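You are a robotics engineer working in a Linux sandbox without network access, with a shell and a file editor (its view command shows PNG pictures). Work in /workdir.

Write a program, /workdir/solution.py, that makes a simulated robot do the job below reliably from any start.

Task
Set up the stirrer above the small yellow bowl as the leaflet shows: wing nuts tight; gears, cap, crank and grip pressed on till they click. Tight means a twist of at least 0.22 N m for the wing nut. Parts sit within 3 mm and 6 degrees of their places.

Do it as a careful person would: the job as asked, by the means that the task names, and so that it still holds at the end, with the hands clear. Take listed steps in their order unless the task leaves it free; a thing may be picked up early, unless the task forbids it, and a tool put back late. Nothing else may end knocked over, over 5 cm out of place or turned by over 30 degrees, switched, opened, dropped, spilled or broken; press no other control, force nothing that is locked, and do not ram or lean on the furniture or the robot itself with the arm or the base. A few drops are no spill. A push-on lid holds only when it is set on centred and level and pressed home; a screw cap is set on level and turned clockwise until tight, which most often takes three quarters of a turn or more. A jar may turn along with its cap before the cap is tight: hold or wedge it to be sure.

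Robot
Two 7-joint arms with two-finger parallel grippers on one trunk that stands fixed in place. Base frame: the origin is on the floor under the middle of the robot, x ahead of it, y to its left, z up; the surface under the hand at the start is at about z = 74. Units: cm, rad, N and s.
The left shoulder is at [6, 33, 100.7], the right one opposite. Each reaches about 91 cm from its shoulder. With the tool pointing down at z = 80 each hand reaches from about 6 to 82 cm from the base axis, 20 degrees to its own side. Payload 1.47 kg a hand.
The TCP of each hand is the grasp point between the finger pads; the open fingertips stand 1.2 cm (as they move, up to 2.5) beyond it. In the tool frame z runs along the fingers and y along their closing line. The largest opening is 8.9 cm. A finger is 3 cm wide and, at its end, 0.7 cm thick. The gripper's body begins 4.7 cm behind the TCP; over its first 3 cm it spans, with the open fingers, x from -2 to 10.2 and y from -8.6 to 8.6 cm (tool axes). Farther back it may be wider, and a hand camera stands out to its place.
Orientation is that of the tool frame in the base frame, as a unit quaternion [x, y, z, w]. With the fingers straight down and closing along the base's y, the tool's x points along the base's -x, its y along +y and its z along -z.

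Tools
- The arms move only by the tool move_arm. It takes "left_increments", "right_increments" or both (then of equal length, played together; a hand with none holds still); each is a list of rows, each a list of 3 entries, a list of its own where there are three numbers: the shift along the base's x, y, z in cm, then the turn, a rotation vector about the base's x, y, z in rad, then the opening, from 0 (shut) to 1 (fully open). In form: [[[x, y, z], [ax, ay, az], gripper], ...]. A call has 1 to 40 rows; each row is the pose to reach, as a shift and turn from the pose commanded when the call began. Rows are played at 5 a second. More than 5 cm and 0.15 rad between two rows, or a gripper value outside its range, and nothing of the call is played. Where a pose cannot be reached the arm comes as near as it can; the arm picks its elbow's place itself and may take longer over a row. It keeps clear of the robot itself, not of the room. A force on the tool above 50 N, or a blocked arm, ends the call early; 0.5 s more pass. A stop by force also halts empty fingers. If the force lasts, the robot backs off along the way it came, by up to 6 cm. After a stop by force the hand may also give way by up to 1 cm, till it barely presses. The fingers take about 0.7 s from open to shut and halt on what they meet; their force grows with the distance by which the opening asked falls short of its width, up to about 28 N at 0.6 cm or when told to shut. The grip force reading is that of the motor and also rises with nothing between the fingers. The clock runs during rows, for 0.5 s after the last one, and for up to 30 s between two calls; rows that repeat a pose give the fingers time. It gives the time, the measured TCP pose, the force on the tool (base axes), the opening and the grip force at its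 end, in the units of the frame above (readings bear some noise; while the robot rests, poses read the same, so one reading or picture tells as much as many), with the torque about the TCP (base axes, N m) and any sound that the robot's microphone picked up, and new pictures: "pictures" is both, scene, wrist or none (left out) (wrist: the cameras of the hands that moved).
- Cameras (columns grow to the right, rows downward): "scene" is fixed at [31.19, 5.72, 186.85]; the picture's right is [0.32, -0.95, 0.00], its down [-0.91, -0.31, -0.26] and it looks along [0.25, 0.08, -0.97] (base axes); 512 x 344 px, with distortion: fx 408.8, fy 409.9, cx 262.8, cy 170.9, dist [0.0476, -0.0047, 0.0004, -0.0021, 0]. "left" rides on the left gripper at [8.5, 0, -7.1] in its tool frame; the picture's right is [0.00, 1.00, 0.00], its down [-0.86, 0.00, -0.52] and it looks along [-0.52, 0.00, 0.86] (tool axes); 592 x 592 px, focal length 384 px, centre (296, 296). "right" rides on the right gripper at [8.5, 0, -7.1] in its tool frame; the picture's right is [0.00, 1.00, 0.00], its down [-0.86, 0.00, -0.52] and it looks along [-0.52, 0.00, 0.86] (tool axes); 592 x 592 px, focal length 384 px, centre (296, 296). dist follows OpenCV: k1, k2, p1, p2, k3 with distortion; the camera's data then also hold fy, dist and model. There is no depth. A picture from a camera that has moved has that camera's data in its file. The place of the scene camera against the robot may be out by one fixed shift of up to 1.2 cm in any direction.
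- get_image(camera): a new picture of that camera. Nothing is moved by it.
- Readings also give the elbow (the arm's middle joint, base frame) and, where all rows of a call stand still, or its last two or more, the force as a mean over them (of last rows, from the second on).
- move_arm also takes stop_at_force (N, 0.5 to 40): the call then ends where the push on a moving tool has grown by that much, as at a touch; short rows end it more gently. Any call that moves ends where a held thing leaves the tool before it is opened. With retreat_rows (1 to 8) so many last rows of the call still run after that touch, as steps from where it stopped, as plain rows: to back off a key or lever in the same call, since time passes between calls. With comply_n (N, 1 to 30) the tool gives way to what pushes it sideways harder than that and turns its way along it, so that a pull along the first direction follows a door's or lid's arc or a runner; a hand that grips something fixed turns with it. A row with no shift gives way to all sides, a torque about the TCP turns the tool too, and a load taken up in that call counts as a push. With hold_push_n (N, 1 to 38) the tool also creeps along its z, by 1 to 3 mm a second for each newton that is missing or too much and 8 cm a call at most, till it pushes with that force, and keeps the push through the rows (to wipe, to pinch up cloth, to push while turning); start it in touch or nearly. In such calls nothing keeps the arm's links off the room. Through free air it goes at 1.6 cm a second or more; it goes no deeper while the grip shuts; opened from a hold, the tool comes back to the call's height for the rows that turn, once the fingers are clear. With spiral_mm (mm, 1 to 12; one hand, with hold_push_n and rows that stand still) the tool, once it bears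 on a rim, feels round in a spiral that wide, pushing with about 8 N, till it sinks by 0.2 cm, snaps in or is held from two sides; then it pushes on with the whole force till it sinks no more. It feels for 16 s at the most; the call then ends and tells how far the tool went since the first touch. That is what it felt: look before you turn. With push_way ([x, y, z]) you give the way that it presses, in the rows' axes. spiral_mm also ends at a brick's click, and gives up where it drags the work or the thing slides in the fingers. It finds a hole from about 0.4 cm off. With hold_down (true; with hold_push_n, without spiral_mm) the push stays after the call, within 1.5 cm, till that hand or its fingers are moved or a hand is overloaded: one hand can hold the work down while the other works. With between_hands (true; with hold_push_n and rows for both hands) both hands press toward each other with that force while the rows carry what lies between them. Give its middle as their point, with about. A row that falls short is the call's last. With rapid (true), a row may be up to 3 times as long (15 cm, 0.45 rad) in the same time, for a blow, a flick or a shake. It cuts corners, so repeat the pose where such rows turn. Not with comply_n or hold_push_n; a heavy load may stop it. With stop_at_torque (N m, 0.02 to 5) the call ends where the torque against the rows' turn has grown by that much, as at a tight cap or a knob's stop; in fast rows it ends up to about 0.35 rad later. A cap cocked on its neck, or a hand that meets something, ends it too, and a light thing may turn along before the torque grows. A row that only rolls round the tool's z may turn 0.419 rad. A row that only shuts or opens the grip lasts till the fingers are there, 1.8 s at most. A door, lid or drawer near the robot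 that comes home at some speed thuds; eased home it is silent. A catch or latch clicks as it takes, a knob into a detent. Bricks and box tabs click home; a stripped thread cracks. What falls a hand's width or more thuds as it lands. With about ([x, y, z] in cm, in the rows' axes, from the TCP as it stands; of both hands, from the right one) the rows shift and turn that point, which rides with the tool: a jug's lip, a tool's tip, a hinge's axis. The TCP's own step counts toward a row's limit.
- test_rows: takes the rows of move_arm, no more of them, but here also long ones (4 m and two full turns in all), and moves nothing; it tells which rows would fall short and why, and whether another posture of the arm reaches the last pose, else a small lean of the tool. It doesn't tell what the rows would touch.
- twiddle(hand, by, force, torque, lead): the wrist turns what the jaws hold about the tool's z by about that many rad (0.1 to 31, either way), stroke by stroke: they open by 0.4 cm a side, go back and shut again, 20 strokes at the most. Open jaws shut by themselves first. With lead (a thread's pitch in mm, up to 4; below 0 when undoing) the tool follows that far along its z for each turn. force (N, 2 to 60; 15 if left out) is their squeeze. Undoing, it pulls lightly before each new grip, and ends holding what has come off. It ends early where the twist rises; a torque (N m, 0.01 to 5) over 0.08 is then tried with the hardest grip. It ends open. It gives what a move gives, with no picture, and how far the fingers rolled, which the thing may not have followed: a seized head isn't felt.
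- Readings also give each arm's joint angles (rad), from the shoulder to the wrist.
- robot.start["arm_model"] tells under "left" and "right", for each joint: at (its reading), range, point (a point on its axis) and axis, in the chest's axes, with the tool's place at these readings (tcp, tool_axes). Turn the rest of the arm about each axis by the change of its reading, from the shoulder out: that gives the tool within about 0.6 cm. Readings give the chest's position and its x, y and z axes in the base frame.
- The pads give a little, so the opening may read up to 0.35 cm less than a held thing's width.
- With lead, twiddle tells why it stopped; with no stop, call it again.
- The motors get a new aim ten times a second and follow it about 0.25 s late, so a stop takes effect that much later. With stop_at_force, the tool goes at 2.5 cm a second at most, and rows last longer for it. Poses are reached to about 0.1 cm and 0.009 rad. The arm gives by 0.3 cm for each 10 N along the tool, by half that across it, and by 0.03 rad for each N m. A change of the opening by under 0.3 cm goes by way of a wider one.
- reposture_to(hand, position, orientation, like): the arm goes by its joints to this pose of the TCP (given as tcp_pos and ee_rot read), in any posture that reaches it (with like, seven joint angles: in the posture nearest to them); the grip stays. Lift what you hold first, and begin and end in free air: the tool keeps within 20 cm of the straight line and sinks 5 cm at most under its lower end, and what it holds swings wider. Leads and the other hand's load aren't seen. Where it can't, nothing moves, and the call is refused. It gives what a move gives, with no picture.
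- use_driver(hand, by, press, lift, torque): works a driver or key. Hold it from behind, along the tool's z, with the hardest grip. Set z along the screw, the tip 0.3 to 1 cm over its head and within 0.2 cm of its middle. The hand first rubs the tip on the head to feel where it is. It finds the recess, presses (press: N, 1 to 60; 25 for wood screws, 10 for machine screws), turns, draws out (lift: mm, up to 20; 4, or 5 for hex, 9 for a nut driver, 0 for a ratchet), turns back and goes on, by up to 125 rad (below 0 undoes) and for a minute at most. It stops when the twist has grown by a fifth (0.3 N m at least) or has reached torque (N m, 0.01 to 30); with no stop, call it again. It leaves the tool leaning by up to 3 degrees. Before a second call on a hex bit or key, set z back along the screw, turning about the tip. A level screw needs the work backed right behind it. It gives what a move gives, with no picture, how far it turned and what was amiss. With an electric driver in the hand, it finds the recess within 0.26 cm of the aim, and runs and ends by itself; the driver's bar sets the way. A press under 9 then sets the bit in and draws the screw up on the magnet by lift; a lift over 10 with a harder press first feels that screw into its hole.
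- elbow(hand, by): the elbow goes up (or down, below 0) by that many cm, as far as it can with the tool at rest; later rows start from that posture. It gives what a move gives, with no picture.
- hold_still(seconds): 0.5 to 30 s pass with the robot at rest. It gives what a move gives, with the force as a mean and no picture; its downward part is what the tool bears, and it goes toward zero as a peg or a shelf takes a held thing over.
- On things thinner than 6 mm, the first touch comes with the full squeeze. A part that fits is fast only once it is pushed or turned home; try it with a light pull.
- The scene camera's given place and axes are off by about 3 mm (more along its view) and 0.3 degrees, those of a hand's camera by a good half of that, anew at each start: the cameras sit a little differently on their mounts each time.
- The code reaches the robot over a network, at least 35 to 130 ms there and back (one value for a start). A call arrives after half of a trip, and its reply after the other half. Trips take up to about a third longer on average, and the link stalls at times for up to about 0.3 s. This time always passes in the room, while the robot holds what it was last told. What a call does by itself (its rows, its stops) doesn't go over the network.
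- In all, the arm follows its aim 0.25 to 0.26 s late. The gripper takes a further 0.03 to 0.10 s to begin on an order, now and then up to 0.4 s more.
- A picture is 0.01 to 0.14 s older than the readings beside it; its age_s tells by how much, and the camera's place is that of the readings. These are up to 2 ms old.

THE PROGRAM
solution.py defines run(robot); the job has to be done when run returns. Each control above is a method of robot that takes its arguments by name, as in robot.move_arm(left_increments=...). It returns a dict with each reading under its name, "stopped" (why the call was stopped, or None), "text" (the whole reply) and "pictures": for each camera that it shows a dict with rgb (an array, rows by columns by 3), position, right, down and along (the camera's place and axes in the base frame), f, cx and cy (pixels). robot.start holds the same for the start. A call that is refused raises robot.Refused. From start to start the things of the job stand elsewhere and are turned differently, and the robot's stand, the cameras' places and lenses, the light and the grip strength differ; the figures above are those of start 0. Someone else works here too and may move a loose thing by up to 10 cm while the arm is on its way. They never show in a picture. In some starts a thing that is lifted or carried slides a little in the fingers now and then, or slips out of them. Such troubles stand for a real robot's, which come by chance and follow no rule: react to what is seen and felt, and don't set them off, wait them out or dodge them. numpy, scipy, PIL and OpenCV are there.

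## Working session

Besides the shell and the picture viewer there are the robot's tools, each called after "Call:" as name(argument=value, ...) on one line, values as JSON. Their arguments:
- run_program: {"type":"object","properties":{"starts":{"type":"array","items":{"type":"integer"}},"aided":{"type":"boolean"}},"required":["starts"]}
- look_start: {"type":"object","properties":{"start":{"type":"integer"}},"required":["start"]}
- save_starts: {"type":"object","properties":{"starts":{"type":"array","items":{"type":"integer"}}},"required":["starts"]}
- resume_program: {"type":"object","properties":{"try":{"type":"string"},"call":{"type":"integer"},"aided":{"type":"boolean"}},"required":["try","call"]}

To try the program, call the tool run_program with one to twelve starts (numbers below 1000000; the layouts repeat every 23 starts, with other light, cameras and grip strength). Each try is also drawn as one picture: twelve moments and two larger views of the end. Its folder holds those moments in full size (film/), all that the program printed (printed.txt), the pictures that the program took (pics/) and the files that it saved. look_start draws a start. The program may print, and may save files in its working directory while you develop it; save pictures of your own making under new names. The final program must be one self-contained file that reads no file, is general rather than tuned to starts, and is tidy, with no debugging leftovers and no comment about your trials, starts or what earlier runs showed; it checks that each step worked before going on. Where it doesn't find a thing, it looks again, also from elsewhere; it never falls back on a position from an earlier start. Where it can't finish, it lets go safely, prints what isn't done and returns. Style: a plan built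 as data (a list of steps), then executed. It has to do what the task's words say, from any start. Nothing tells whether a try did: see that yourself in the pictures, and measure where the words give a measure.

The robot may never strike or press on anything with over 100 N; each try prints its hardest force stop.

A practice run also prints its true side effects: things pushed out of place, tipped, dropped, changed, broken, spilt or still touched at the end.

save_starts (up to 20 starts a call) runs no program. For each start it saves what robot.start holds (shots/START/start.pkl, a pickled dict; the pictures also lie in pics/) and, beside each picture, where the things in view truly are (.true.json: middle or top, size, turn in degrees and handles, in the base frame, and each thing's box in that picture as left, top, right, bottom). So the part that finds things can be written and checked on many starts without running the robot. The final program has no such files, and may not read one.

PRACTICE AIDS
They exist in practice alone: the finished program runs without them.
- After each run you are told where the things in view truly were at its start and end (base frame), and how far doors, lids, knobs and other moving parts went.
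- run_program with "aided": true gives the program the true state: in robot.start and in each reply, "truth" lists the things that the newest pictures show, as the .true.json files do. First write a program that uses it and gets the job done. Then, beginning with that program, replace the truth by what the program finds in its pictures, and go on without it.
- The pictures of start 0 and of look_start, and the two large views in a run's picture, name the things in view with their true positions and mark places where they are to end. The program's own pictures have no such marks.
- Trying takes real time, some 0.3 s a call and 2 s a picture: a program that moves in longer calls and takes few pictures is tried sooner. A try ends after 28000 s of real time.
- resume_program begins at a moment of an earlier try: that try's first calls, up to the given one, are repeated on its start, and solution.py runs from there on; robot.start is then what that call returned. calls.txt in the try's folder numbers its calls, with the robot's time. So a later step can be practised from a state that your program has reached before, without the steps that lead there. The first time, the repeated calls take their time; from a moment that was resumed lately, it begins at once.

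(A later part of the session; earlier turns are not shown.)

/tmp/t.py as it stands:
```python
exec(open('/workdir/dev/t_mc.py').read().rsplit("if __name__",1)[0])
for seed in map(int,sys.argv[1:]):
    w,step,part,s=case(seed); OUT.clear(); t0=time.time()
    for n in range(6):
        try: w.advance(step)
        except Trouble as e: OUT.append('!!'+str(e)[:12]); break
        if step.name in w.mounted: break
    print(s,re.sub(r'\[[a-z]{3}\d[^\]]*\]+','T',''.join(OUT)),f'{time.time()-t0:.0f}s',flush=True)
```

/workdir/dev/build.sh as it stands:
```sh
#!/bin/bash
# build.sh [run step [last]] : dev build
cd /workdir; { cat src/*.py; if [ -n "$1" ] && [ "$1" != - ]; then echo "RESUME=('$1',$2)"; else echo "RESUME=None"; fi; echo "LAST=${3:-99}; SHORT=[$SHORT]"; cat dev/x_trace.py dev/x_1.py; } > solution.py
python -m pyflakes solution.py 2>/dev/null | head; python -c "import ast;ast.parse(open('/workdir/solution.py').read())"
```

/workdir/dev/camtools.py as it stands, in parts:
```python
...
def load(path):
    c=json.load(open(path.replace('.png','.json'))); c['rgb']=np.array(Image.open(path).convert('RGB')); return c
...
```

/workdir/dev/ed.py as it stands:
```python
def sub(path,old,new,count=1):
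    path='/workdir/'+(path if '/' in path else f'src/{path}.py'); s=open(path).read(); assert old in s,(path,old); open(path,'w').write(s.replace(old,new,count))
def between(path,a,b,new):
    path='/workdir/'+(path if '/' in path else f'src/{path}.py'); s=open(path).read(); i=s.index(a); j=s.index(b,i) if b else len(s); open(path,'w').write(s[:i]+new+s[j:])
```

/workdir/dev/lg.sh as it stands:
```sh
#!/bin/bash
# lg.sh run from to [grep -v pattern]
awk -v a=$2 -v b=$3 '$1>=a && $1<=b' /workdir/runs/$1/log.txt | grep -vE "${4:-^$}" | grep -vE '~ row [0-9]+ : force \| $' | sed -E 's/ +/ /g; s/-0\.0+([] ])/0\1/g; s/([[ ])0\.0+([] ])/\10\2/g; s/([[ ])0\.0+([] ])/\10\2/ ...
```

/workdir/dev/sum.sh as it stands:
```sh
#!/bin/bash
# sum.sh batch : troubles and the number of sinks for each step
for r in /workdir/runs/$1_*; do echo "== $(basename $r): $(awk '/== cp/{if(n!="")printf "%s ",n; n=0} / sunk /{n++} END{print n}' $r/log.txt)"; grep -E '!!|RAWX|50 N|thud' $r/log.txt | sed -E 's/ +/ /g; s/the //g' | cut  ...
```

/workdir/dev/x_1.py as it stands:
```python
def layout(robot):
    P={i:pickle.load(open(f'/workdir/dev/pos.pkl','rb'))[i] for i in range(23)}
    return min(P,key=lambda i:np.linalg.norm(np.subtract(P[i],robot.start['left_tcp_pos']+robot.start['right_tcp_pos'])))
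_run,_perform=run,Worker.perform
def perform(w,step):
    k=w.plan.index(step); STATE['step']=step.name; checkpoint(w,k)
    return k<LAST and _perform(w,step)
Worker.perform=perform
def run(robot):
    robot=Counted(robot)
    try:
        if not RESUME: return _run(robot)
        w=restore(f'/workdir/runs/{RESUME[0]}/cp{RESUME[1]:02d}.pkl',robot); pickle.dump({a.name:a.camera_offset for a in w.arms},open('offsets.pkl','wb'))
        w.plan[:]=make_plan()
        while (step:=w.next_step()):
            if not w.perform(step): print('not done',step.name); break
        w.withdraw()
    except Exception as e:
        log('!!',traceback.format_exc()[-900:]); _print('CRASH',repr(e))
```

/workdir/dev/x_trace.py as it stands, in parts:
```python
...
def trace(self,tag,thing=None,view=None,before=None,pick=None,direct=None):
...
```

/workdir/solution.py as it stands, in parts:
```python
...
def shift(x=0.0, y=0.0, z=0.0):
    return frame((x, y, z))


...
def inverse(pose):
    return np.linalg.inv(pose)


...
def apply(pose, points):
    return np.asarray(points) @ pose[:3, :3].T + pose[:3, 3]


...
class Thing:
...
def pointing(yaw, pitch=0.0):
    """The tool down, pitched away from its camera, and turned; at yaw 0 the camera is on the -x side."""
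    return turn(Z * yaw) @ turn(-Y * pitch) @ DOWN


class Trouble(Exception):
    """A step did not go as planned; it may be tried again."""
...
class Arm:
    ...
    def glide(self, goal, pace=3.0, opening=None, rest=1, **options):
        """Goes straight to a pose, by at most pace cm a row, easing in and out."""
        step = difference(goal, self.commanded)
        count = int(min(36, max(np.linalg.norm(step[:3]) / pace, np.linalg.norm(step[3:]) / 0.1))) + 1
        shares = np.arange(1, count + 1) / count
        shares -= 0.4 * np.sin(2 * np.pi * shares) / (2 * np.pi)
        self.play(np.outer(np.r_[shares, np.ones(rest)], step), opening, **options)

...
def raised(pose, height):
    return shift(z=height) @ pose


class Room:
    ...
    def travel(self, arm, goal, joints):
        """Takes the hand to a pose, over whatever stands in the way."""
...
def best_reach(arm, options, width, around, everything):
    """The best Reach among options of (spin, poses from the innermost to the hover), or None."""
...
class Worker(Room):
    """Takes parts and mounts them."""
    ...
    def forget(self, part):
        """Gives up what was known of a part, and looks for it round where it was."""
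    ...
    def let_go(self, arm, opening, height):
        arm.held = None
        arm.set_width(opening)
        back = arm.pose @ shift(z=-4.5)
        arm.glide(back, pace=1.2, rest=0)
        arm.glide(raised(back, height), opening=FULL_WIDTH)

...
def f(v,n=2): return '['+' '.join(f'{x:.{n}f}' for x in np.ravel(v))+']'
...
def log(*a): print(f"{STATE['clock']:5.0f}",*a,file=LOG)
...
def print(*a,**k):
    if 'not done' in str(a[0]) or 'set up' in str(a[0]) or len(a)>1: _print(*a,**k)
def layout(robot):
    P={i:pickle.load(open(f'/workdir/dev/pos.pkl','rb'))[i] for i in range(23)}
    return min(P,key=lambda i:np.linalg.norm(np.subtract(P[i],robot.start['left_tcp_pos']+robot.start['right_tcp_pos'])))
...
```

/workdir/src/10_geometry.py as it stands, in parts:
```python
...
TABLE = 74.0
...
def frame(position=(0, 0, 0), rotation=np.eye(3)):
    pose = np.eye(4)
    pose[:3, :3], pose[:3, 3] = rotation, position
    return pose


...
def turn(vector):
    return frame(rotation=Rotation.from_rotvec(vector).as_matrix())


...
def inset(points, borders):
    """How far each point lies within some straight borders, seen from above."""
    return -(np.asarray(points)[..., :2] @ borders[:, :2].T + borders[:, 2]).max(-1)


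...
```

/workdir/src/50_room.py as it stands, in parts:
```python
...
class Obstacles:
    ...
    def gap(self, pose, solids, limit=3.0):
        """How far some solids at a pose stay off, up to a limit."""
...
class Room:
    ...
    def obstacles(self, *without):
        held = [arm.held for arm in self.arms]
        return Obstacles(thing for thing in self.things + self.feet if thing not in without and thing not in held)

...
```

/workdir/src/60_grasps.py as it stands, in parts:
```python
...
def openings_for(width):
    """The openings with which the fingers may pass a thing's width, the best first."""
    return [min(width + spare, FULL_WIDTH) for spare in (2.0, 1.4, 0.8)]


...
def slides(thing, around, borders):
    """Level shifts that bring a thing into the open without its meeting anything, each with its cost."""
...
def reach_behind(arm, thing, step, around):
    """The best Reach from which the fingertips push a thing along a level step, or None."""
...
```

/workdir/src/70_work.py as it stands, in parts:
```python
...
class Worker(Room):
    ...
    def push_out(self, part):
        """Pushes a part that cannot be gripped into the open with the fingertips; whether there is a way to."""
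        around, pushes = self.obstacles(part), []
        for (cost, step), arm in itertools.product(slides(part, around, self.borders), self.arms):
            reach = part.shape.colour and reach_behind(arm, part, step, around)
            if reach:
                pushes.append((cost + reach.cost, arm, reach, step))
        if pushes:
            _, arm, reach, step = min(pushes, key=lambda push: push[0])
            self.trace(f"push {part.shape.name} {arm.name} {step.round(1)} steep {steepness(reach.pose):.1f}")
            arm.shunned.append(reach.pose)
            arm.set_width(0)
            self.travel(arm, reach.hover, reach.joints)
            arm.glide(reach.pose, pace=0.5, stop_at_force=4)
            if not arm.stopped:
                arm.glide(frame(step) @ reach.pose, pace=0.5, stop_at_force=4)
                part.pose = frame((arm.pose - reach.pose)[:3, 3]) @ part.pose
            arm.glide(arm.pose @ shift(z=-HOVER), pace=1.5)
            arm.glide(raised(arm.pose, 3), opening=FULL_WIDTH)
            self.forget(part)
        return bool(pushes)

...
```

```bash
cd /workdir; export OMP_NUM_THREADS=1 OPENBLAS_NUM_THREADS=1; cat > /tmp/e7.py <<'EOF'
from ed import *
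between('60_grasps','def slides','def reach_behind','''def slides(thing, around, borders):
    """Level shifts that bring a thing more into the open without its meeting anything, the best first."""
    solids, cloud, found = thing.shape.solids + thing.shape.wires, thing.cloud, []
    trees = [cKDTree(around.cloud[around.cloud[:, 2] > level + 0.4] * (1, 1, 0.3)) for level in (cloud[:, 2].min(), TABLE)]
    for yaw in np.arange(16) * np.pi / 8:
        steps = np.outer(np.arange(15), turn(Z * yaw)[:3, 0])
        gaps = np.array([around.gap(frame(step + 0.4 * Z) @ thing.pose, solids, 0.1) for step in steps])
        free = np.cumprod(gaps > gaps[0] - 0.1) * [inset(cloud + step, borders).min() > 4 for step in steps]
        rooms = [sum(min(tree.query((cloud + step) * (1, 1, 0.3))[0].min(), 3.5) for tree in trees) for step in steps]
        found += [(0.15 * k - rooms[k], steps[k]) for k in (3, 5, 7, 10, 14) if free[k] and rooms[k] > min(rooms[0] + 0.8, 6)]
    return [step for _, step in sorted(found, key=lambda slide: slide[0])]


''')
between('70_work','    def push_out','            self.trace(f"push','''    def push_out(self, part):
        """Pushes a part that cannot be gripped into the open with the fingertips; whether there is a way to."""
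        around = self.obstacles(part)
        ways = ((arm, reach_behind(arm, part, step, around), step)
                for step in slides(part, around, self.borders) for arm in self.arms if part.shape.colour)
        pushes = list(itertools.islice((way for way in ways if way[1]), 4))
        if pushes:
            arm, reach, step = min(pushes, key=lambda push: push[1].cost)
''')
EOF
PYTHONPATH=dev python /tmp/e7.py
(timeout 560 python /tmp/t.py 39 55 61 63 93 95 99 100 104 108 125 1090 1079 > /tmp/p1.txt 2>&1 & timeout 560 python /tmp/t.py 1005 1018 1020 1024 1029 1039 1044 1068 1071 1073 > /tmp/p2.txt 2>&1; wait); cat /tmp/p1.txt /tmp/p2.txt | cut -c1-150
```

```text
39 start99 right wing nut r3  [-19.9  -6.9   0.9] !glide!glide>[-20. -10.   1.]TT 8s
55 start99 cap r1  [ 8.5 -3.1  2. ] >[ 8. -3.  2.]!!there is no  9s
61 start74 right spacer r0  [-9.5 -2.6  2.5] >[-9. -3.  3.]!!there is no  24s
63 start75 right wing nut r1  [-12.4   6.9   2.2] >[-9. 13.  1.]>[-7. 15.  1.]>[-4. 14.  1.]>[-1. 16.  1.]TT 26s
93 start99 grip r2  [-12.1  -4.4   2.9] !glide!glide>[-25.   2.   1.]TT 14s
95 start74 right wing nut r2  [-14.2 -10.3   0.9] >[-12. -12.   1.]TT 7s
99 start99 right wing nut r4  [-13.4  -6.4   1.9] >[-14. -13.   1.]TT 16s
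100 start100 cap r1  [-6.4 -9.5  0.8] >[-16. -13.   1.]TT 9s
104 start91 cap r1  [-4.6  9.6  0.8] >[ 5. 14.  1.]>[ 7. 13.  1.]>[10. 13.  1.]TT 15s
108 start46 cap r2  [-11.4  -6.2   2.1] !glide!glide!glide>[-12. -13.   1.]TTT 19s
125 start74 cap r1  [-10.    9.5   0.8] !glide!glide!glide>[-1. 13.  1.]>[ 1. 16.  1.]>[ 4. 14.  1.]>[ 6. 12.  1.]>[ 8. 15.  1.]T 16s
1090 start64 red beater r0  [ 6.8 -9.6  2. ] >[  7. -10.   2.]!!there is no  22s
1079 start48 grip r1  [-12.3   4.2   2.6] >[-21.  -1.   1.]TT 12s
1005 start74 right pillar r1  [-12.6   1.3   2.5] >[-10.   0.   2.]>[-10.   0.   2.]!!there is no  60s
1018 start92 white beater r0  [10.7  4.1  3.3] >[11.  4.  3.]!!there is no  37s
1020 start114 white beater r0  [ 3.8 -9.7  2. ] >[  4. -10.   2.]!!there is no  32s
1024 start82 right spacer r1  [-10.   -0.4   2.4] >[-10.  -0.   2.]!!there is no  15s
1029 start82 cap r0  [-11.6  -3.1   2.1] >[-12.  -3.   2.]!!there is no  17s
1039 start80 cap r2  [-21.5  -5.9   1.5] !glide!glide!glide>[-14. -13.   1.]!!there is no  18s
1044 start58 left pillar r0 BOWL [2.4 1.2 5.8] >[12.  2.  3.]!!there is no  12s
1068 start47 cap r1  [-9.5  7.   2.2] >[-6. 13.  1.]TT 12s
1071 start91 right rim clamp r0  [-13.3  -4.4   1.9] !glide!glide!glide>[ -3. -14.   0.]>[  2. -14.   0.]>[ -1. -15.   0.]>[ -4. -15.   0.]>[ -1. -17.
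1073 start74 right spacer r1  [-11.1   4.2   2.3] !glide>[-18.   1.   1.]>[-20.   6.   1.]T 21s
```

```bash
cd /workdir; export OMP_NUM_THREADS=1 OPENBLAS_NUM_THREADS=1; cat > /tmp/e8.py <<'EOF'
from ed import *
sub('60_grasps','[0].min(), 3.5) for tree','[0].min(), 5) for tree')
sub('60_grasps','(0.15 * k - rooms[k], steps[k])','(0.1 * k - rooms[k], steps[k])')
sub('60_grasps','min(rooms[0] + 0.8, 6)]','min(rooms[0] + 0.8, 9)]')
sub('70_work','''        pushes = list(itertools.islice((way for way in ways if way[1]), 4))
        if pushes:
            arm, reach, step = min(pushes, key=lambda push: push[1].cost)
''','''        arm, reach, step = next((way for way in ways if way[1]), (None, None, None))
        if reach:
''')
sub('70_work','        return bool(pushes)','        return bool(reach)')
EOF
PYTHONPATH=dev python /tmp/e8.py
(timeout 560 python /tmp/t.py 39 63 93 95 99 100 104 108 125  > /tmp/p1.txt 2>&1 & timeout 560 python /tmp/t.py 1079 1039 1068 1071 1073 1005 > /tmp/p2.txt 2>&1; wait); cat /tmp/p1.txt /tmp/p2.txt | cut -c1-150
```

```text
39 start99 right wing nut r3  [-19.9  -6.9   0.9] !glide!glide>[-20. -14.   1.]TT 6s
63 start75 right wing nut r1  [-12.4   6.9   2.2] >[-7. 16.  1.]TT 17s
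93 start99 grip r2  [-12.1  -4.4   2.9] !glide!glide>[-25.   2.   1.]TT 13s
95 start74 right wing nut r2  [-14.2 -10.3   0.9] >[-13. -13.   1.]TT 5s
99 start99 right wing nut r4  [-13.4  -6.4   1.9] >[-11. -13.   1.]TT 18s
100 start100 cap r1  [-6.4 -9.5  0.8] >[-16. -13.   1.]TT 7s
104 start91 cap r1  [-4.6  9.6  0.8] >[-14.  13.   1.]TT 9s
108 start46 cap r2  [-11.4  -6.2   2.1] !glide!glide!glide>[-12. -13.   1.]TTT 17s
125 start74 cap r1  [-10.    9.5   0.8] >[-19.  13.   1.]TT 7s
1079 start48 grip r1  [-12.3   4.2   2.6] >[-22.   3.   1.]TT 14s
1039 start80 cap r2  [-21.5  -5.9   1.5] >[-14. -13.   1.]TT 19s
1068 start47 cap r1  [-9.5  7.   2.2] >[-9. 14.  1.]TT 11s
1071 start91 right rim clamp r0  [-13.3  -4.4   1.9] !glide!glide!glide>[ -3. -14.   0.]!glide>[  7. -14.   0.]T 23s
1073 start74 right spacer r1  [-11.1   4.2   2.3] >[-20.   0.   1.]T 16s
1005 start74 right pillar r1  [-12.6   1.3   2.5] >[-10.   1.   2.]>[-10.   1.   2.]!!there is no  56s
```

```bash
cd /workdir; cat > dev/x_force.py <<'EOF'

DROPS={8:{'cap':(-10.5,7.5,4.5,0.9),'grip':(-24,6,12,1.0)},
       7:{'left wing nut':(-28,10,7,1.2),'right wing nut':(-30,8,10,1.0)},
       0:{'left spacer':(0,1,11,0.0),'right rim clamp':(-28,14,10,1.2)},
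       10:{'left gear':(-30,8,11,1.2),'cap':(-30,8,10,1.0),'crank':(-30,6,12,1.2)},
       4:{'left pillar':(-28,4,12,0.8),'left rim clamp':(1,0,10,0.0),'right gear':(-30,0,14,1.0)}}
ASK={13:('bridge','right rim clamp'),22:('right wing nut','left rim clamp')}
_mount,_ask=Worker.mount,Worker.is_askew
def mount(w,arm,step):
    L=STATE.setdefault('L',layout(w.robot)); spec=DROPS.get(L,{}).pop(step.name,None)
    if not spec: return _mount(w,arm,step)
    x,y,z,pitch=spec; part=arm.held; spot=apply(w.base.pose,(x,y,z)); around=w.obstacles(); best=None
    for p in (pitch,pitch*.8,pitch*.5,0):
      for yaw,sg in itertools.product(np.arange(12)*np.pi/6,(1,-1)):
        tool=pointing(yaw,sg*p); tool=frame(spot-Thing(part.shape,tool@inverse(arm.grasp)).heart)@tool
        r=best_reach(arm,[(np.eye(4),[tool,tool@shift(z=-3),raised(tool@shift(z=-3),4)])],openings_for(arm.width),around,around)
        if r and (not best or r.cost<best.cost): best=r
      if best: break
    if not best: log('no drop'); return _mount(w,arm,step)
    w.travel(arm,best.hover,best.joints); arm.glide(best.pose); log('DROP',step.name,f(part.heart,1))
    w.let_go(arm,best.opening,4); w.forget(part); raise Trouble('dropped on purpose')
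def ask(w,step):
    L=STATE.setdefault('L',layout(w.robot)); r=_ask(w,step)
    if ASK.get(L)==(STATE['step'],step.name): ASK.pop(L); log('FORCED'); return True
    return r
Worker.mount,Worker.is_askew=mount,ask
EOF
dev/build.sh; cat dev/x_force.py >> solution.py; python -m pyflakes solution.py; python - <<'EOF'
import pickle,numpy as np
P=pickle.load(open('/workdir/dev/pos.pkl','rb'))
for s in range(200,240):
    st=pickle.load(open(f'/workdir/shots/{s}/start.pkl','rb')); d=[np.linalg.norm(np.subtract(P[i],st['left_tcp_pos']+st['right_tcp_pos'])) for i in range(23)]
    if np.argmin(d)!=s%23: print('mismatch',s)
EOF
```

```text
mismatch 201
mismatch 202
mismatch 203
mismatch 204
mismatch 205
mismatch 206
mismatch 208
mismatch 209
mismatch 210
mismatch 212
mismatch 213
mismatch 214
mismatch 216
mismatch 217
mismatch 218
mismatch 219
mismatch 220
mismatch 221
mismatch 222
mismatch 223
mismatch 224
mismatch 225
mismatch 227
mismatch 228
mismatch 229
mismatch 230
mismatch 231
mismatch 232
mismatch 233
mismatch 236
mismatch 237
mismatch 239
python3.13: No module named pyflakes
```

Call:
run_program(starts=[94,128,137,123,122,115,125,119], aided=true)

```text
start 94: the program ran to its end; ended at 1074 s after 564 calls; force stops 0; side effects: none; picture: runs/028_start94/film.png
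truly, at the start (base frame, cm): stirrer base middle [47.8, 17.7, 81.7], turned -97.0 degrees; small folding bowl middle [37.2, 61.1, 78.1], turned 47.0 degrees; stirrer bridge middle [31.9, 20.8, 74.6], turned 94.0 degrees; red beater middle [58.2, 39.0, 83.1], turned 167.0 degrees; long pillar middle [63.7, -8.5, 78.1], turned 84.0 degrees; rim clamp middle [41.7, -21.0, 74.5], turned -132.0 degrees; short spacer middle [45.1, -10.0, 75.1], turned 109.0 degrees; white beater middle [48.1, 39.6, 75.8], turned 94.0 degrees; long pillar middle [37.3, -13.7, 78.1], turned 67.0 degrees; rim clamp middle [49.8, -21.3, 74.5], turned -71.0 degrees; short spacer middle [63.8, 4.8, 75.1], turned -149.0 degrees; wing nut middle [50.3, -3.4, 75.1], turned -108.0 degrees; wing nut middle [31.4, -20.1, 75.1], turned -132.0 degrees; beater gear middle [30.3, -0.9, 75.0], turned -97.0 degrees; beater gear middle [35.2, -32.5, 75.0], turned -12.0 degrees; stirrer crank middle [64.7, -17.2, 75.6], turned -63.0 degrees
truly, at the end (base frame, cm): stirrer base middle [47.7, 17.8, 81.7], turned -97.0 degrees; small folding bowl middle [47.7, 17.9, 79.5], turned -4.0 degrees; stirrer bridge middle [47.8, 17.7, 87.3], turned 83.0 degrees; white beater middle [48.1, 20.5, 84.4], turned -146.0 degrees; long pillar middle [49.3, 30.5, 79.5], turned -158.0 degrees; wing nut middle [49.3, 30.5, 89.0], turned -72.0 degrees; wing nut middle [46.1, 5.1, 89.0], turned -94.0 degrees; beater gear middle [48.1, 20.5, 90.3], turned -30.0 degrees; beater gear middle [47.5, 14.9, 90.3], turned 35.0 degrees; spindle cap middle [48.1, 20.5, 92.1], turned 84.0 degrees; stirrer crank middle [47.2, 12.6, 93.5], turned -97.0 degrees; crank grip middle [46.9, 9.9, 95.7], turned -12.0 degrees
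the stirrer is set up

start 128: the program ran to its end; ended at 1089 s after 569 calls; force stops 0; side effects: none; picture: runs/028_start128/film.png
truly, at the start (base frame, cm): stirrer base middle [52.9, 30.4, 81.7], turned -93.0 degrees; small folding bowl middle [40.7, 62.4, 78.1], turned 72.0 degrees; stirrer bridge middle [36.7, 31.4, 74.6], turned -89.0 degrees; red beater middle [65.0, 49.9, 75.7], turned -21.0 degrees; long pillar middle [30.1, -6.2, 78.1], turned -176.0 degrees; rim clamp middle [44.4, -20.5, 74.5], turned 66.0 degrees; short spacer middle [64.8, -4.5, 75.1], turned 173.0 degrees; white beater middle [67.3, 36.8, 75.7], turned 139.0 degrees; long pillar middle [42.5, 0.4, 78.1], turned -140.0 degrees; rim clamp middle [46.7, -10.0, 74.5], turned 11.0 degrees; short spacer middle [33.6, -13.0, 75.1], turned -90.0 degrees; wing nut middle [38.9, -4.9, 75.1], turned -31.0 degrees; wing nut middle [71.0, -13.0, 75.1], turned -159.0 degrees; beater gear middle [50.4, 6.7, 75.0], turned -134.0 degrees; beater gear middle [54.6, -22.0, 75.0], turned -156.0 degrees; spindle cap middle [51.5, 12.8, 74.7], turned 166.0 degrees
truly, at the end (base frame, cm): stirrer base middle [52.9, 30.4, 81.7], turned -93.0 degrees; small folding bowl middle [52.8, 30.2, 79.5], turned -82.0 degrees; stirrer bridge middle [52.9, 30.4, 87.3], turned 87.0 degrees; red beater middle [52.8, 27.6, 84.9], turned 176.0 degrees; long pillar middle [52.3, 17.6, 79.5], turned 146.0 degrees; rim clamp middle [52.2, 18.9, 84.0], turned 87.0 degrees; short spacer middle [52.2, 17.6, 85.6], turned -168.0 degrees; white beater middle [53.1, 33.2, 84.4], turned -4.0 degrees; long pillar middle [53.5, 43.3, 79.5], turned -41.0 degrees; rim clamp middle [53.4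, 42.0, 84.0], turned -93.0 degrees; wing nut middle [53.5, 43.2, 89.0], turned -18.0 degrees; wing nut middle [52.2, 17.7, 89.0], turned -155.0 degrees; beater gear middle [53.1, 33.2, 90.3], turned -67.0 degrees; beater gear middle [52.8, 27.6, 90.3], turned -88.0 degrees; spindle cap middle [53.1, 33.2, 92.1], turned 159.0 degrees; stirrer crank middle [52.6, 25.3, 93.5], turned -93.0 degrees
the stirrer is set up

start 137: the program ran to its end; ended at 1506 s after 678 calls; force stops 0; side effects: none; picture: runs/028_start137/film.png
truly, at the start (base frame, cm): stirrer base middle [60.0, 10.0, 81.7], turned -90.0 degrees; small folding bowl middle [46.1, 45.2, 78.1], turned -57.0 degrees; stirrer bridge middle [46.1, 8.9, 74.6], turned -84.0 degrees; red beater middle [75.8, 31.6, 75.7], turned 6.0 degrees; long pillar middle [75.3, 10.9, 78.1], turned 134.0 degrees; rim clamp middle [54.8, -22.5, 74.5], turned -9.0 degrees; short spacer middle [54.9, -11.1, 75.1], turned 74.0 degrees; white beater middle [77.1, 41.9, 75.8], turned 23.0 degrees; long pillar middle [59.5, -13.2, 78.1], turned 34.0 degrees; rim clamp middle [60.8, -32.6, 74.5], turned 101.0 degrees; short spacer middle [39.0, -1.6, 75.1], turned 59.0 degrees; wing nut middle [73.9, -13.8, 75.1], turned 155.0 degrees; wing nut middle [49.4, -28.4, 75.1], turned -148.0 degrees; beater gear middle [45.7, -18.1, 75.0], turned -43.0 degrees; beater gear middle [40.5, -37.6, 75.0], turned 34.0 degrees; spindle cap middle [36.7, -10.5, 74.7], turned -37.0 degrees
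truly, at the end (base frame, cm): stirrer base middle [60.0, 10.0, 81.7], turned -90.0 degrees; small folding bowl middle [59.9, 10.0, 79.5], turned -72.0 degrees; stirrer bridge middle [44.0, 18.0, 74.6], turned -90.0 degrees; red beater middle [75.8, 31.6, 75.7], turned 6.0 degrees; long pillar middle [60.0, -2.8, 79.5], turned 119.0 degrees; rim clamp middle [60.1, 21.5, 84.0], turned -90.0 degrees; short spacer middle [59.9, 22.8, 85.6], turned 68.0 degrees; white beater middle [77.1, 41.9, 75.8], turned 23.0 degrees; long pillar middle [59.9, 22.8, 79.5], turned 96.0 degrees; rim clamp middle [60.0, -1.5, 84.0], turned 90.0 degrees; short spacer middle [58.9, 9.8, 76.9], turned 94.0 degrees; wing nut middle [73.9, -13.8, 75.1], turned 155.0 degrees; wing nut middle [49.4, -28.4, 75.1], turned -148.0 degrees; beater gear middle [45.7, -18.1, 75.0], turned -43.0 degrees; beater gear middle [40.5, -37.6, 75.0], turned 34.0 degrees; spindle cap middle [36.7, -10.5, 74.7], turned -37.0 degrees
not done: right spacer, bridge, left wing nut, right wing nut, white beater, red beater, left gear, right gear, cap, crank, grip

start 123: the program ran to its end; ended at 2004 s after 977 calls; force stops 0; side effects: none; picture: runs/028_start123/film.png
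truly, at the start (base frame, cm): stirrer base middle [44.7, 14.3, 81.7], turned -90.0 degrees; small folding bowl middle [33.2, 48.8, 78.1], turned -95.0 degrees; stirrer bridge middle [28.3, 18.8, 74.6], turned -107.0 degrees; red beater middle [60.8, 49.7, 75.7], turned -38.0 degrees; long pillar middle [67.0, -15.1, 78.1], turned 174.0 degrees; rim clamp middle [46.1, -14.3, 74.5], turned -7.0 degrees; short spacer middle [58.1, 1.4, 75.1], turned -173.0 degrees; white beater middle [61.0, 55.7, 75.8], turned -49.0 degrees; long pillar middle [58.1, -22.4, 78.1], turned -167.0 degrees; rim clamp middle [43.8, -24.2, 74.5], turned 102.0 degrees; short spacer middle [25.2, 0.9, 75.1], turned -8.0 degrees; wing nut middle [29.0, -24.9, 75.1], turned 68.0 degrees; wing nut middle [43.4, -33.5, 75.1], turned 120.0 degrees; beater gear middle [36.3, -24.6, 75.0], turned -104.0 degrees; beater gear middle [29.6, -14.9, 75.0], turned -97.0 degrees; spindle cap middle [60.1, -11.0, 74.7], turned -62.0 degrees
truly, at the end (base frame, cm): stirrer base middle [44.5, 14.4, 81.7], turned -89.0 degrees; small folding bowl middle [44.4, 14.4, 79.5], turned -124.0 degrees; stirrer bridge middle [44.5, 14.4, 87.3], turned -89.0 degrees; long pillar middle [44.2, 27.2, 79.5], turned 142.0 degrees; white beater middle [44.5, 17.2, 84.4], turned -41.0 degrees; long pillar middle [44.7, 1.6, 79.5], turned -90.0 degrees; wing nut middle [44.7, 1.6, 89.0], turned 106.0 degrees; wing nut middle [44.2, 27.2, 89.0], turned 129.0 degrees; beater gear middle [44.6, 11.5, 90.3], turned -65.0 degrees; beater gear middle [44.5, 17.2, 90.3], turned -50.0 degrees; spindle cap middle [44.5, 17.2, 92.1], turned -54.0 degrees; stirrer crank middle [44.6, 9.2, 93.5], turned -90.0 degrees; crank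 grip middle [44.6, 6.5, 95.7], turned -91.0 degrees
the stirrer is set up

start 122: the program ran to its end; ended at 1296 s after 696 calls; force stops 0; side effects: none; picture: runs/028_start122/film.png
truly, at the start (base frame, cm): stirrer base middle [49.5, 15.7, 81.7], turned -87.0 degrees; small folding bowl middle [39.9, 48.5, 78.1], turned -1.0 degrees; stirrer bridge middle [33.2, 14.3, 74.6], turned -103.0 degrees; red beater middle [59.8, 58.6, 75.7], turned -59.0 degrees; long pillar middle [64.1, 12.1, 78.1], turned 70.0 degrees; rim clamp middle [62.4, 28.3, 74.5], turned -28.0 degrees; short spacer middle [65.5, -13.9, 75.1], turned -37.0 degrees; white beater middle [64.0, 44.4, 75.7], turned 33.0 degrees; long pillar middle [62.1, 0.4, 78.1], turned 85.0 degrees; rim clamp middle [33.3, -33.6, 74.5], turned 168.0 degrees; short spacer middle [44.1, -5.3, 75.1], turned 130.0 degrees; wing nut middle [64.7, -4.0, 75.1], turned 1.0 degrees; wing nut middle [44.4, -15.1, 75.1], turned -63.0 degrees; beater gear middle [41.1, -24.0, 75.0], turned 18.0 degrees; beater gear middle [31.9, -19.0, 75.0], turned -4.0 degrees; spindle cap middle [36.0, -12.6, 74.7], turned 120.0 degrees
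truly, at the end (base frame, cm): stirrer base middle [49.4, 15.7, 81.7], turned -87.0 degrees; small folding bowl middle [49.3, 15.6, 79.5], turned -26.0 degrees; stirrer bridge middle [49.4, 15.7, 87.3], turned -87.0 degrees; wing nut middle [50.1, 2.9, 89.0], turned 23.0 degrees; beater gear middle [49.6, 12.9, 90.3], turned 49.0 degrees; beater gear middle [49.3, 18.5, 90.3], turned 59.0 degrees; spindle cap middle [49.3, 18.5, 92.1], turned 163.0 degrees; stirrer crank middle [49.7, 10.5, 93.5], turned -88.0 degrees; crank grip middle [49.8, 7.9, 95.7], turned -2.0 degrees
the stirrer is set up

start 115: the program ran to its end; ended at 1102 s after 585 calls; force stops 0; side effects: none; picture: runs/028_start115/film.png
truly, at the start (base frame, cm): stirrer base middle [66.4, 17.7, 81.7], turned -88.0 degrees; small folding bowl middle [53.0, 51.7, 78.1], turned 80.0 degrees; stirrer bridge middle [52.3, 15.0, 74.6], turned 94.0 degrees; red beater middle [74.4, 59.7, 75.7], turned -103.0 degrees; long pillar middle [59.3, -10.5, 78.1], turned -44.0 degrees; rim clamp middle [44.9, -22.7, 74.5], turned -117.0 degrees; short spacer middle [50.5, -18.4, 75.1], turned 61.0 degrees; white beater middle [82.8, 48.3, 75.7], turned 130.0 degrees; long pillar middle [78.4, -7.3, 78.1], turned -162.0 degrees; rim clamp middle [73.0, -34.3, 74.5], turned 87.0 degrees; short spacer middle [51.4, -13.6, 75.1], turned 2.0 degrees; wing nut middle [61.7, -25.8, 75.1], turned 17.0 degrees; wing nut middle [68.1, -12.7, 75.1], turned 38.0 degrees; beater gear middle [44.0, -12.7, 75.0], turned -99.0 degrees; beater gear middle [48.1, -36.1, 75.0], turned -137.0 degrees; spindle cap middle [63.2, -4.5, 74.7], turned 31.0 degrees
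truly, at the end (base frame, cm): stirrer base middle [66.3, 17.7, 81.7], turned -88.0 degrees; small folding bowl middle [66.2, 17.7, 79.5], turned 24.0 degrees; stirrer bridge middle [66.4, 17.8, 87.3], turned 92.0 degrees; red beater middle [66.5, 14.9, 84.9], turned -170.0 degrees; white beater middle [66.2, 20.5, 84.4], turned -132.0 degrees; long pillar middle [66.9, 5.0, 79.5], turned -132.0 degrees; rim clamp middle [66.7, 6.3, 84.0], turned 93.0 degrees; wing nut middle [66.8, 4.9, 89.0], turned -40.0 degrees; wing nut middle [65.8, 30.5, 89.0], turned -31.0 degrees; beater gear middle [66.2, 20.5, 90.3], turned -36.0 degrees; beater gear middle [66.5, 14.9, 90.3], turned 146.0 degrees; spindle cap middle [66.2, 20.5, 92.1], turned 51.0 degrees; stirrer crank middle [66.5, 12.5, 93.5], turned -89.0 degrees; crank grip middle [66.6, 9.9, 95.7], turned -16.0 degrees
the stirrer is set up

start 125: the program ran to its end; ended at 1048 s after 527 calls; force stops 15, the hardest at 87 N; side effects: none; picture: runs/028_start125/film.png
truly, at the start (base frame, cm): stirrer base middle [50.3, 17.1, 81.7], turned -86.0 degrees; small folding bowl middle [41.3, 53.2, 78.1], turned 92.0 degrees; stirrer bridge middle [36.3, 17.9, 74.6], turned -89.0 degrees; red beater middle [30.0, 37.8, 75.7], turned -19.0 degrees; long pillar middle [30.7, -22.4, 78.1], turned -166.0 degrees; rim clamp middle [27.8, -4.9, 74.5], turned 78.0 degrees; short spacer middle [49.7, -14.7, 75.1], turned -85.0 degrees; white beater middle [64.0, 52.5, 75.7], turned -149.0 degrees; long pillar middle [74.3, -16.6, 78.1], turned -145.0 degrees; rim clamp middle [43.9, -2.2, 74.5], turned 155.0 degrees; short spacer middle [42.4, -28.1, 75.1], turned -36.0 degrees; wing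 nut middle [37.1, -31.9, 75.1], turned 151.0 degrees; wing nut middle [44.9, -9.2, 75.1], turned 147.0 degrees; beater gear middle [30.4, -13.9, 75.0], turned 131.0 degrees; beater gear middle [49.0, -32.8, 75.0], turned 84.0 degrees; spindle cap middle [50.5, -4.7, 74.7], turned -23.0 degrees
truly, at the end (base frame, cm): stirrer base middle [50.4, 17.2, 81.7], turned -86.0 degrees; small folding bowl middle [50.4, 17.3, 79.5], turned 67.0 degrees; stirrer bridge middle [50.4, 17.3, 87.3], turned -85.0 degrees; red beater middle [50.6, 14.5, 84.9], turned 12.0 degrees; long pillar middle [49.4, 30.0, 79.5], turned -32.0 degrees; rim clamp middle [51.2, 5.7, 84.0], turned 94.0 degrees; short spacer middle [49.4, 30.0, 85.6], turned -21.0 degrees; white beater middle [50.2, 20.1, 84.4], turned 48.0 degrees; long pillar middle [51.3, 4.4, 79.5], turned -98.0 degrees; rim clamp middle [49.6, 28.6, 84.0], turned -85.0 degrees; wing nut middle [51.3, 4.4, 89.0], turned -173.0 degrees; beater gear middle [50.2, 20.1, 90.3], turned -6.0 degrees; beater gear middle [50.6, 14.5, 90.3], turned 138.0 degrees; spindle cap middle [35.4, 8.5, 74.7], turned -95.0 degrees; stirrer crank middle [63.3, -28.9, 75.0], turned -83.0 degrees; crank grip middle [48.7, -19.7, 75.4], turned 24.0 degrees
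not done: cap, crank, grip

start 119: the program ran to its end; ended at 1336 s after 772 calls; force stops 0; side effects: none; picture: runs/028_start119/film.png
truly, at the start (base frame, cm): stirrer base middle [44.0, 10.5, 81.7], turned -90.0 degrees; small folding bowl middle [35.1, 46.8, 78.1], turned 65.0 degrees; stirrer bridge middle [28.9, 15.9, 74.6], turned -97.0 degrees; red beater middle [63.2, 36.1, 75.8], turned -123.0 degrees; long pillar middle [34.7, -45.7, 78.1], turned 46.0 degrees; rim clamp middle [40.6, -18.9, 74.5], turned -126.0 degrees; short spacer middle [56.8, 7.9, 75.1], turned 133.0 degrees; white beater middle [63.2, 25.2, 75.7], turned -38.0 degrees; long pillar middle [36.0, -30.2, 78.1], turned 77.0 degrees; rim clamp middle [52.6, -39.1, 74.5], turned -51.0 degrees; short spacer middle [46.5, -11.4, 75.1], turned 82.0 degrees; wing nut middle [28.0, -5.1, 75.1], turned 1.0 degrees; wing nut middle [57.0, -21.6, 75.1], turned 21.0 degrees; beater gear middle [31.3, -14.0, 75.0], turned 100.0 degrees; beater gear middle [31.2, -23.0, 75.0], turned 170.0 degrees; spindle cap middle [67.0, -19.2, 74.7], turned -141.0 degrees
truly, at the end (base frame, cm): stirrer base middle [44.0, 10.5, 81.7], turned -90.0 degrees; small folding bowl middle [43.9, 10.6, 79.5], turned 42.0 degrees; stirrer bridge middle [55.9, 60.0, 74.6], turned 0.0 degrees; long pillar middle [44.0, -2.4, 79.5], turned 127.0 degrees; rim clamp middle [44.2, 11.7, 76.3], turned -150.0 degrees; white beater middle [63.2, 25.2, 75.7], turned -38.0 degrees; long pillar middle [44.2, 23.3, 79.5], turned 47.0 degrees; rim clamp middle [44.1, 22.0, 84.0], turned -90.0 degrees; short spacer middle [46.5, -11.4, 75.1], turned 82.0 degrees; wing nut middle [28.0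, -5.1, 75.1], turned 1.0 degrees; wing nut middle [57.0, -21.6, 75.1], turned 21.0 degrees; beater gear middle [31.3, -14.0, 75.0], turned 100.0 degrees; beater gear middle [31.2, -23.0, 75.0], turned 170.0 degrees; stirrer crank middle [41.8, -27.6, 75.6], turned 138.0 degrees; crank grip middle [31.1, -33.9, 75.4], turned 177.0 degrees
not done: right rim clamp, left spacer, right spacer, bridge, left wing nut, right wing nut, white beater, red beater, left gear, right gear, cap, crank, grip
```

```bash
cd /workdir; dev/sum.sh 028 | cut -c1-900; grep -E "DROP|FORCED| push " runs/028_*/log.txt | cut -c9-100
```

```text
== 028_start115: 2 4 3 5 11 7 4 9 1 1 2 2 3 3 6 5 3
== 028_start119: 2 5 5 3 0
 152 !! dropped on purpose; 362 !! no rim clamp is in sight;
== 028_start122: 2 22 9 7 3 4 3 6 1 6 2 2 3 3 2 3 33
 1015 !! grip does not go on;
== 028_start123: 2 7 3 6 3 8 3 12 4 1 7 4 4 8 9 1 1 2 2 4 3 5 3 3
== 028_start125: 2 3 5 4 10 11 3 9 1 1 2 2 3 3 0
 916 !! dropped on purpose; 930 !! right arm was stopped: stopped in row 6 (right hand): force on tool passed its lim; 1003 !! right arm was stopped: stopped in row 6 (right hand): force on tool passed its li;
== 028_start128: 2 5 3 3 11 3 3 9 1 1 2 2 8 6 6 3 3
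 716 !! place is out of reach; 738 ~ | heard: thud / hardest press of base, trunk or arm so far: 59 N; 930 !! fingers missed cap;
== 028_start137: 2 3 3 10 5 3 0
 269 !! dropped on purpose; 460 !! there is no way to take spacer; 1088 !! spacer is not where it was; 1192 !! there is no way to take spacer; 1374 !! spacer is not where it was; 1469 !! there is no way to take spacer;
== 028_start94: 2 15 3 3 3 3 3 13 1 5 2 2 3 3 2 5 3
 309 !! fingers missed spacer; 821 !! fingers missed red beater;
_start119/log.txt:  142 DROP left pillar [40.0 -17.5 86.0]
_start119/log.txt:  259 DROP left rim clamp [44.1 11.6 84.0]
_start123/log.txt:  741 FORCED
_start125/log.txt:  903 DROP cap [43.6 6.2 78.6]
_start137/log.txt:  258 DROP right rim clamp [45.7 -18.1 83.8]
_start137/log.txt:  325 DROP left spacer [58.9 9.8 85.0]
```

```bash
cd /workdir; dev/lg.sh 028_start125 890 945 '   T ' | cut -c1-200 | head -20; grep -m2 -E "passed its" runs/028_start125/log.txt | cut -c1-400; echo; dev/lg.sh 028_start128 690 790 'sunk|carrier' | head -30
```

```text
895 closed cap w 1.57 F[0 -.1 0]
895 anchor cap d[-.02 .04 0][0 0 0] edge .40 col .77 #65
903 DROP cap [43.6 6.2 78.6]
916 search 20 
916 !! dropped on purpose
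916 route cap right False hold 0 cost 1.50 steep 1.09 open 3.6 at [35.4 8.5 75.4]
930 ~ row 6 : the force on the tool passed its limit at 61 N (
930 !! the right arm was stopped: stopped in row 6 (right hand): the force on the tool passed its limit at 61 N (
930 route cap right False hold 0 cost 2.11 steep 1.09 open 3.6 at [35.4 8.5 75.4]
938 ~ row 6 : the force on the tool passed its limit at 72 N (
938 !! the right arm was stopped: stopped in row 6 (right hand): the force on the tool passed its limit at 72 N (
938 route cap right False hold 0 cost 2.81 steep 1.09 open 3.6 at [35.4 8.5 75.4]
  930       ~ row 6 : the force on the tool passed its limit at 61 N (the readings are from after the stop) | 
  930 !! the right arm was stopped: stopped in row 6 (right hand): the force on the tool passed its limit at 61 N (the readings are from after the stop); the commanded pose is now the measured one

692 ~ row 16 : the torque grew by the amount asked | 
692 stroke wing nut d[.08 0 -.04][0 -.2 -55.6] w 1.68 F[0 1.2 .2]
695 T small folding bowl [52.8, 30.2, 79.5] -81.0 0
695 T stirrer bridge [52.9, 30.4, 87.3] 87.0 0
695 T rim clamp [52.2, 18.9, 84.0] 87.0 0
695 T short spacer [52.2, 17.6, 85.6] -168.0 0
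695 T rim clamp [53.4, 42.0, 84.0] -93.0 0
695 T wing nut [53.5, 43.2, 89.0] -18.0 0
695 T wing nut [52.2, 17.7, 89.0] -156.0 0
695 stirrer .64 281 [-.11 -.16 -0. -0. ]
695 mounted wing nut d[.04 .12 .01][-.1 .3 1.0] edge .36 col .51 #45
695 askew -.5
697 stirrer .58 425 [-.04 -.07 -0. 0. ]
697 turned rim clamp d[0 0 0][0 0 0] edge 0 col 0 #46
697 askew 1.4
697 == cp10 call 344 white beater
697 route white beater left False hold 3 cost 1.06 steep .02 open 2.5 at [69.7 39.2 76.0]
706 hover white beater d[.03 -.06 0][0 0 0] edge .64 col .92 #47
714 closed white beater w .52 F[0 -.1 .1]
714 anchor white beater d[.03 -.02 .03][.1 -.1 0] edge .58 col .92 #48
716 !! the place is out of reach
729 ~ | the left forearm leant on something, up to 36 N / hardest press of base, trunk or arm so far: 33 N
729 T white beater [35.5, -3.5, 86.7] -71.0 19
729 held white beater d[.74 .16 -.51][-4.6 17.7 -.3] edge .28 col .86 #49
734 ~ row 11 : the arm was blocked (forearm on something outside) | the left forearm leant on something, up to 59 N / hardest pres
734 down white beater d[.85 -.39 4.11][-5.6 15.6 -.8] w .52 F[-.1 .7 -.1]
735 ~ | the left forearm leant on something, up to 5 N / hardest press of base, trunk or arm so far: 59 N
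737 ~ | the left forearm leant on something, up to 12 N / hardest press of base, trunk or arm so far: 59 N
738 ~ | heard: thud / hardest press of base, trunk or arm so far: 59 N
740 ~ | hardest press of base, trunk or arm so far: 59 N
```

View /workdir/runs/028_start125/film.png

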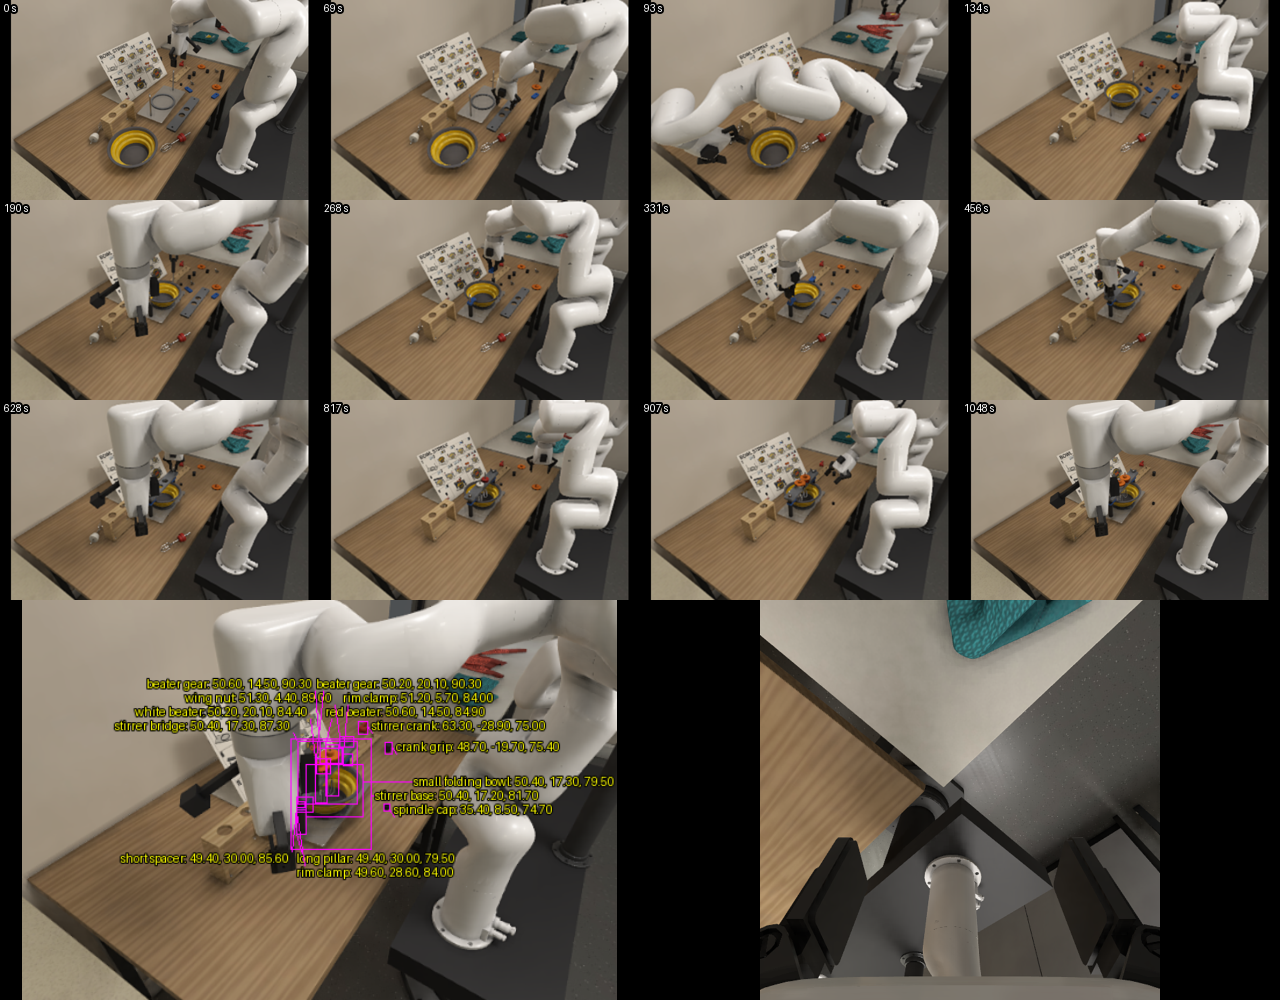

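```bash
cd /workdir; export OMP_NUM_THREADS=1 OPENBLAS_NUM_THREADS=1; ls runs/028_start125/film runs/028_start125/pics | head -30; awk '$0 ~ / (91[0-9]|92[0-9]|93[0-9])(\.[0-9])? ?s/' runs/028_start125/calls.txt | cut -c1-200 | head -20; tail -3 runs/028_start125/calls.txt; cat runs/028_start125/printed.txt | cut -c1-300 | head
```

```text
runs/028_start125/film:
00_0s.png
01_69s.png
02_93s.png
03_134s.png
04_190s.png
05_268s.png
06_331s.png
07_456s.png
08_628s.png
09_817s.png
10_907s.png
11_1048s.png

runs/028_start125/pics:
000_left.json
000_left.png
000_right.json
000_right.png
000_scene.json
000_scene.png
006_left.json
006_left.png
008_left.json
008_left.png
011_left.json
011_left.png
013_left.json
013_left.png
016_left.json
475 911.2 s reposture_to
476 912.3 s move_arm
477 912.4 s get_image
478 915.9 s reposture_to
479 916.1 s get_image
480 922.0 s move_arm
481 924.9 s reposture_to
482 928.6 s reposture_to
483 930.4 s move_arm
484 935.4 s move_arm
485 936.3 s reposture_to
486 938.1 s move_arm
525 1043.2 s move_arm
526 1044.8 s move_arm
527 1048.3 s reposture_to
not done: cap, crank, grip
```

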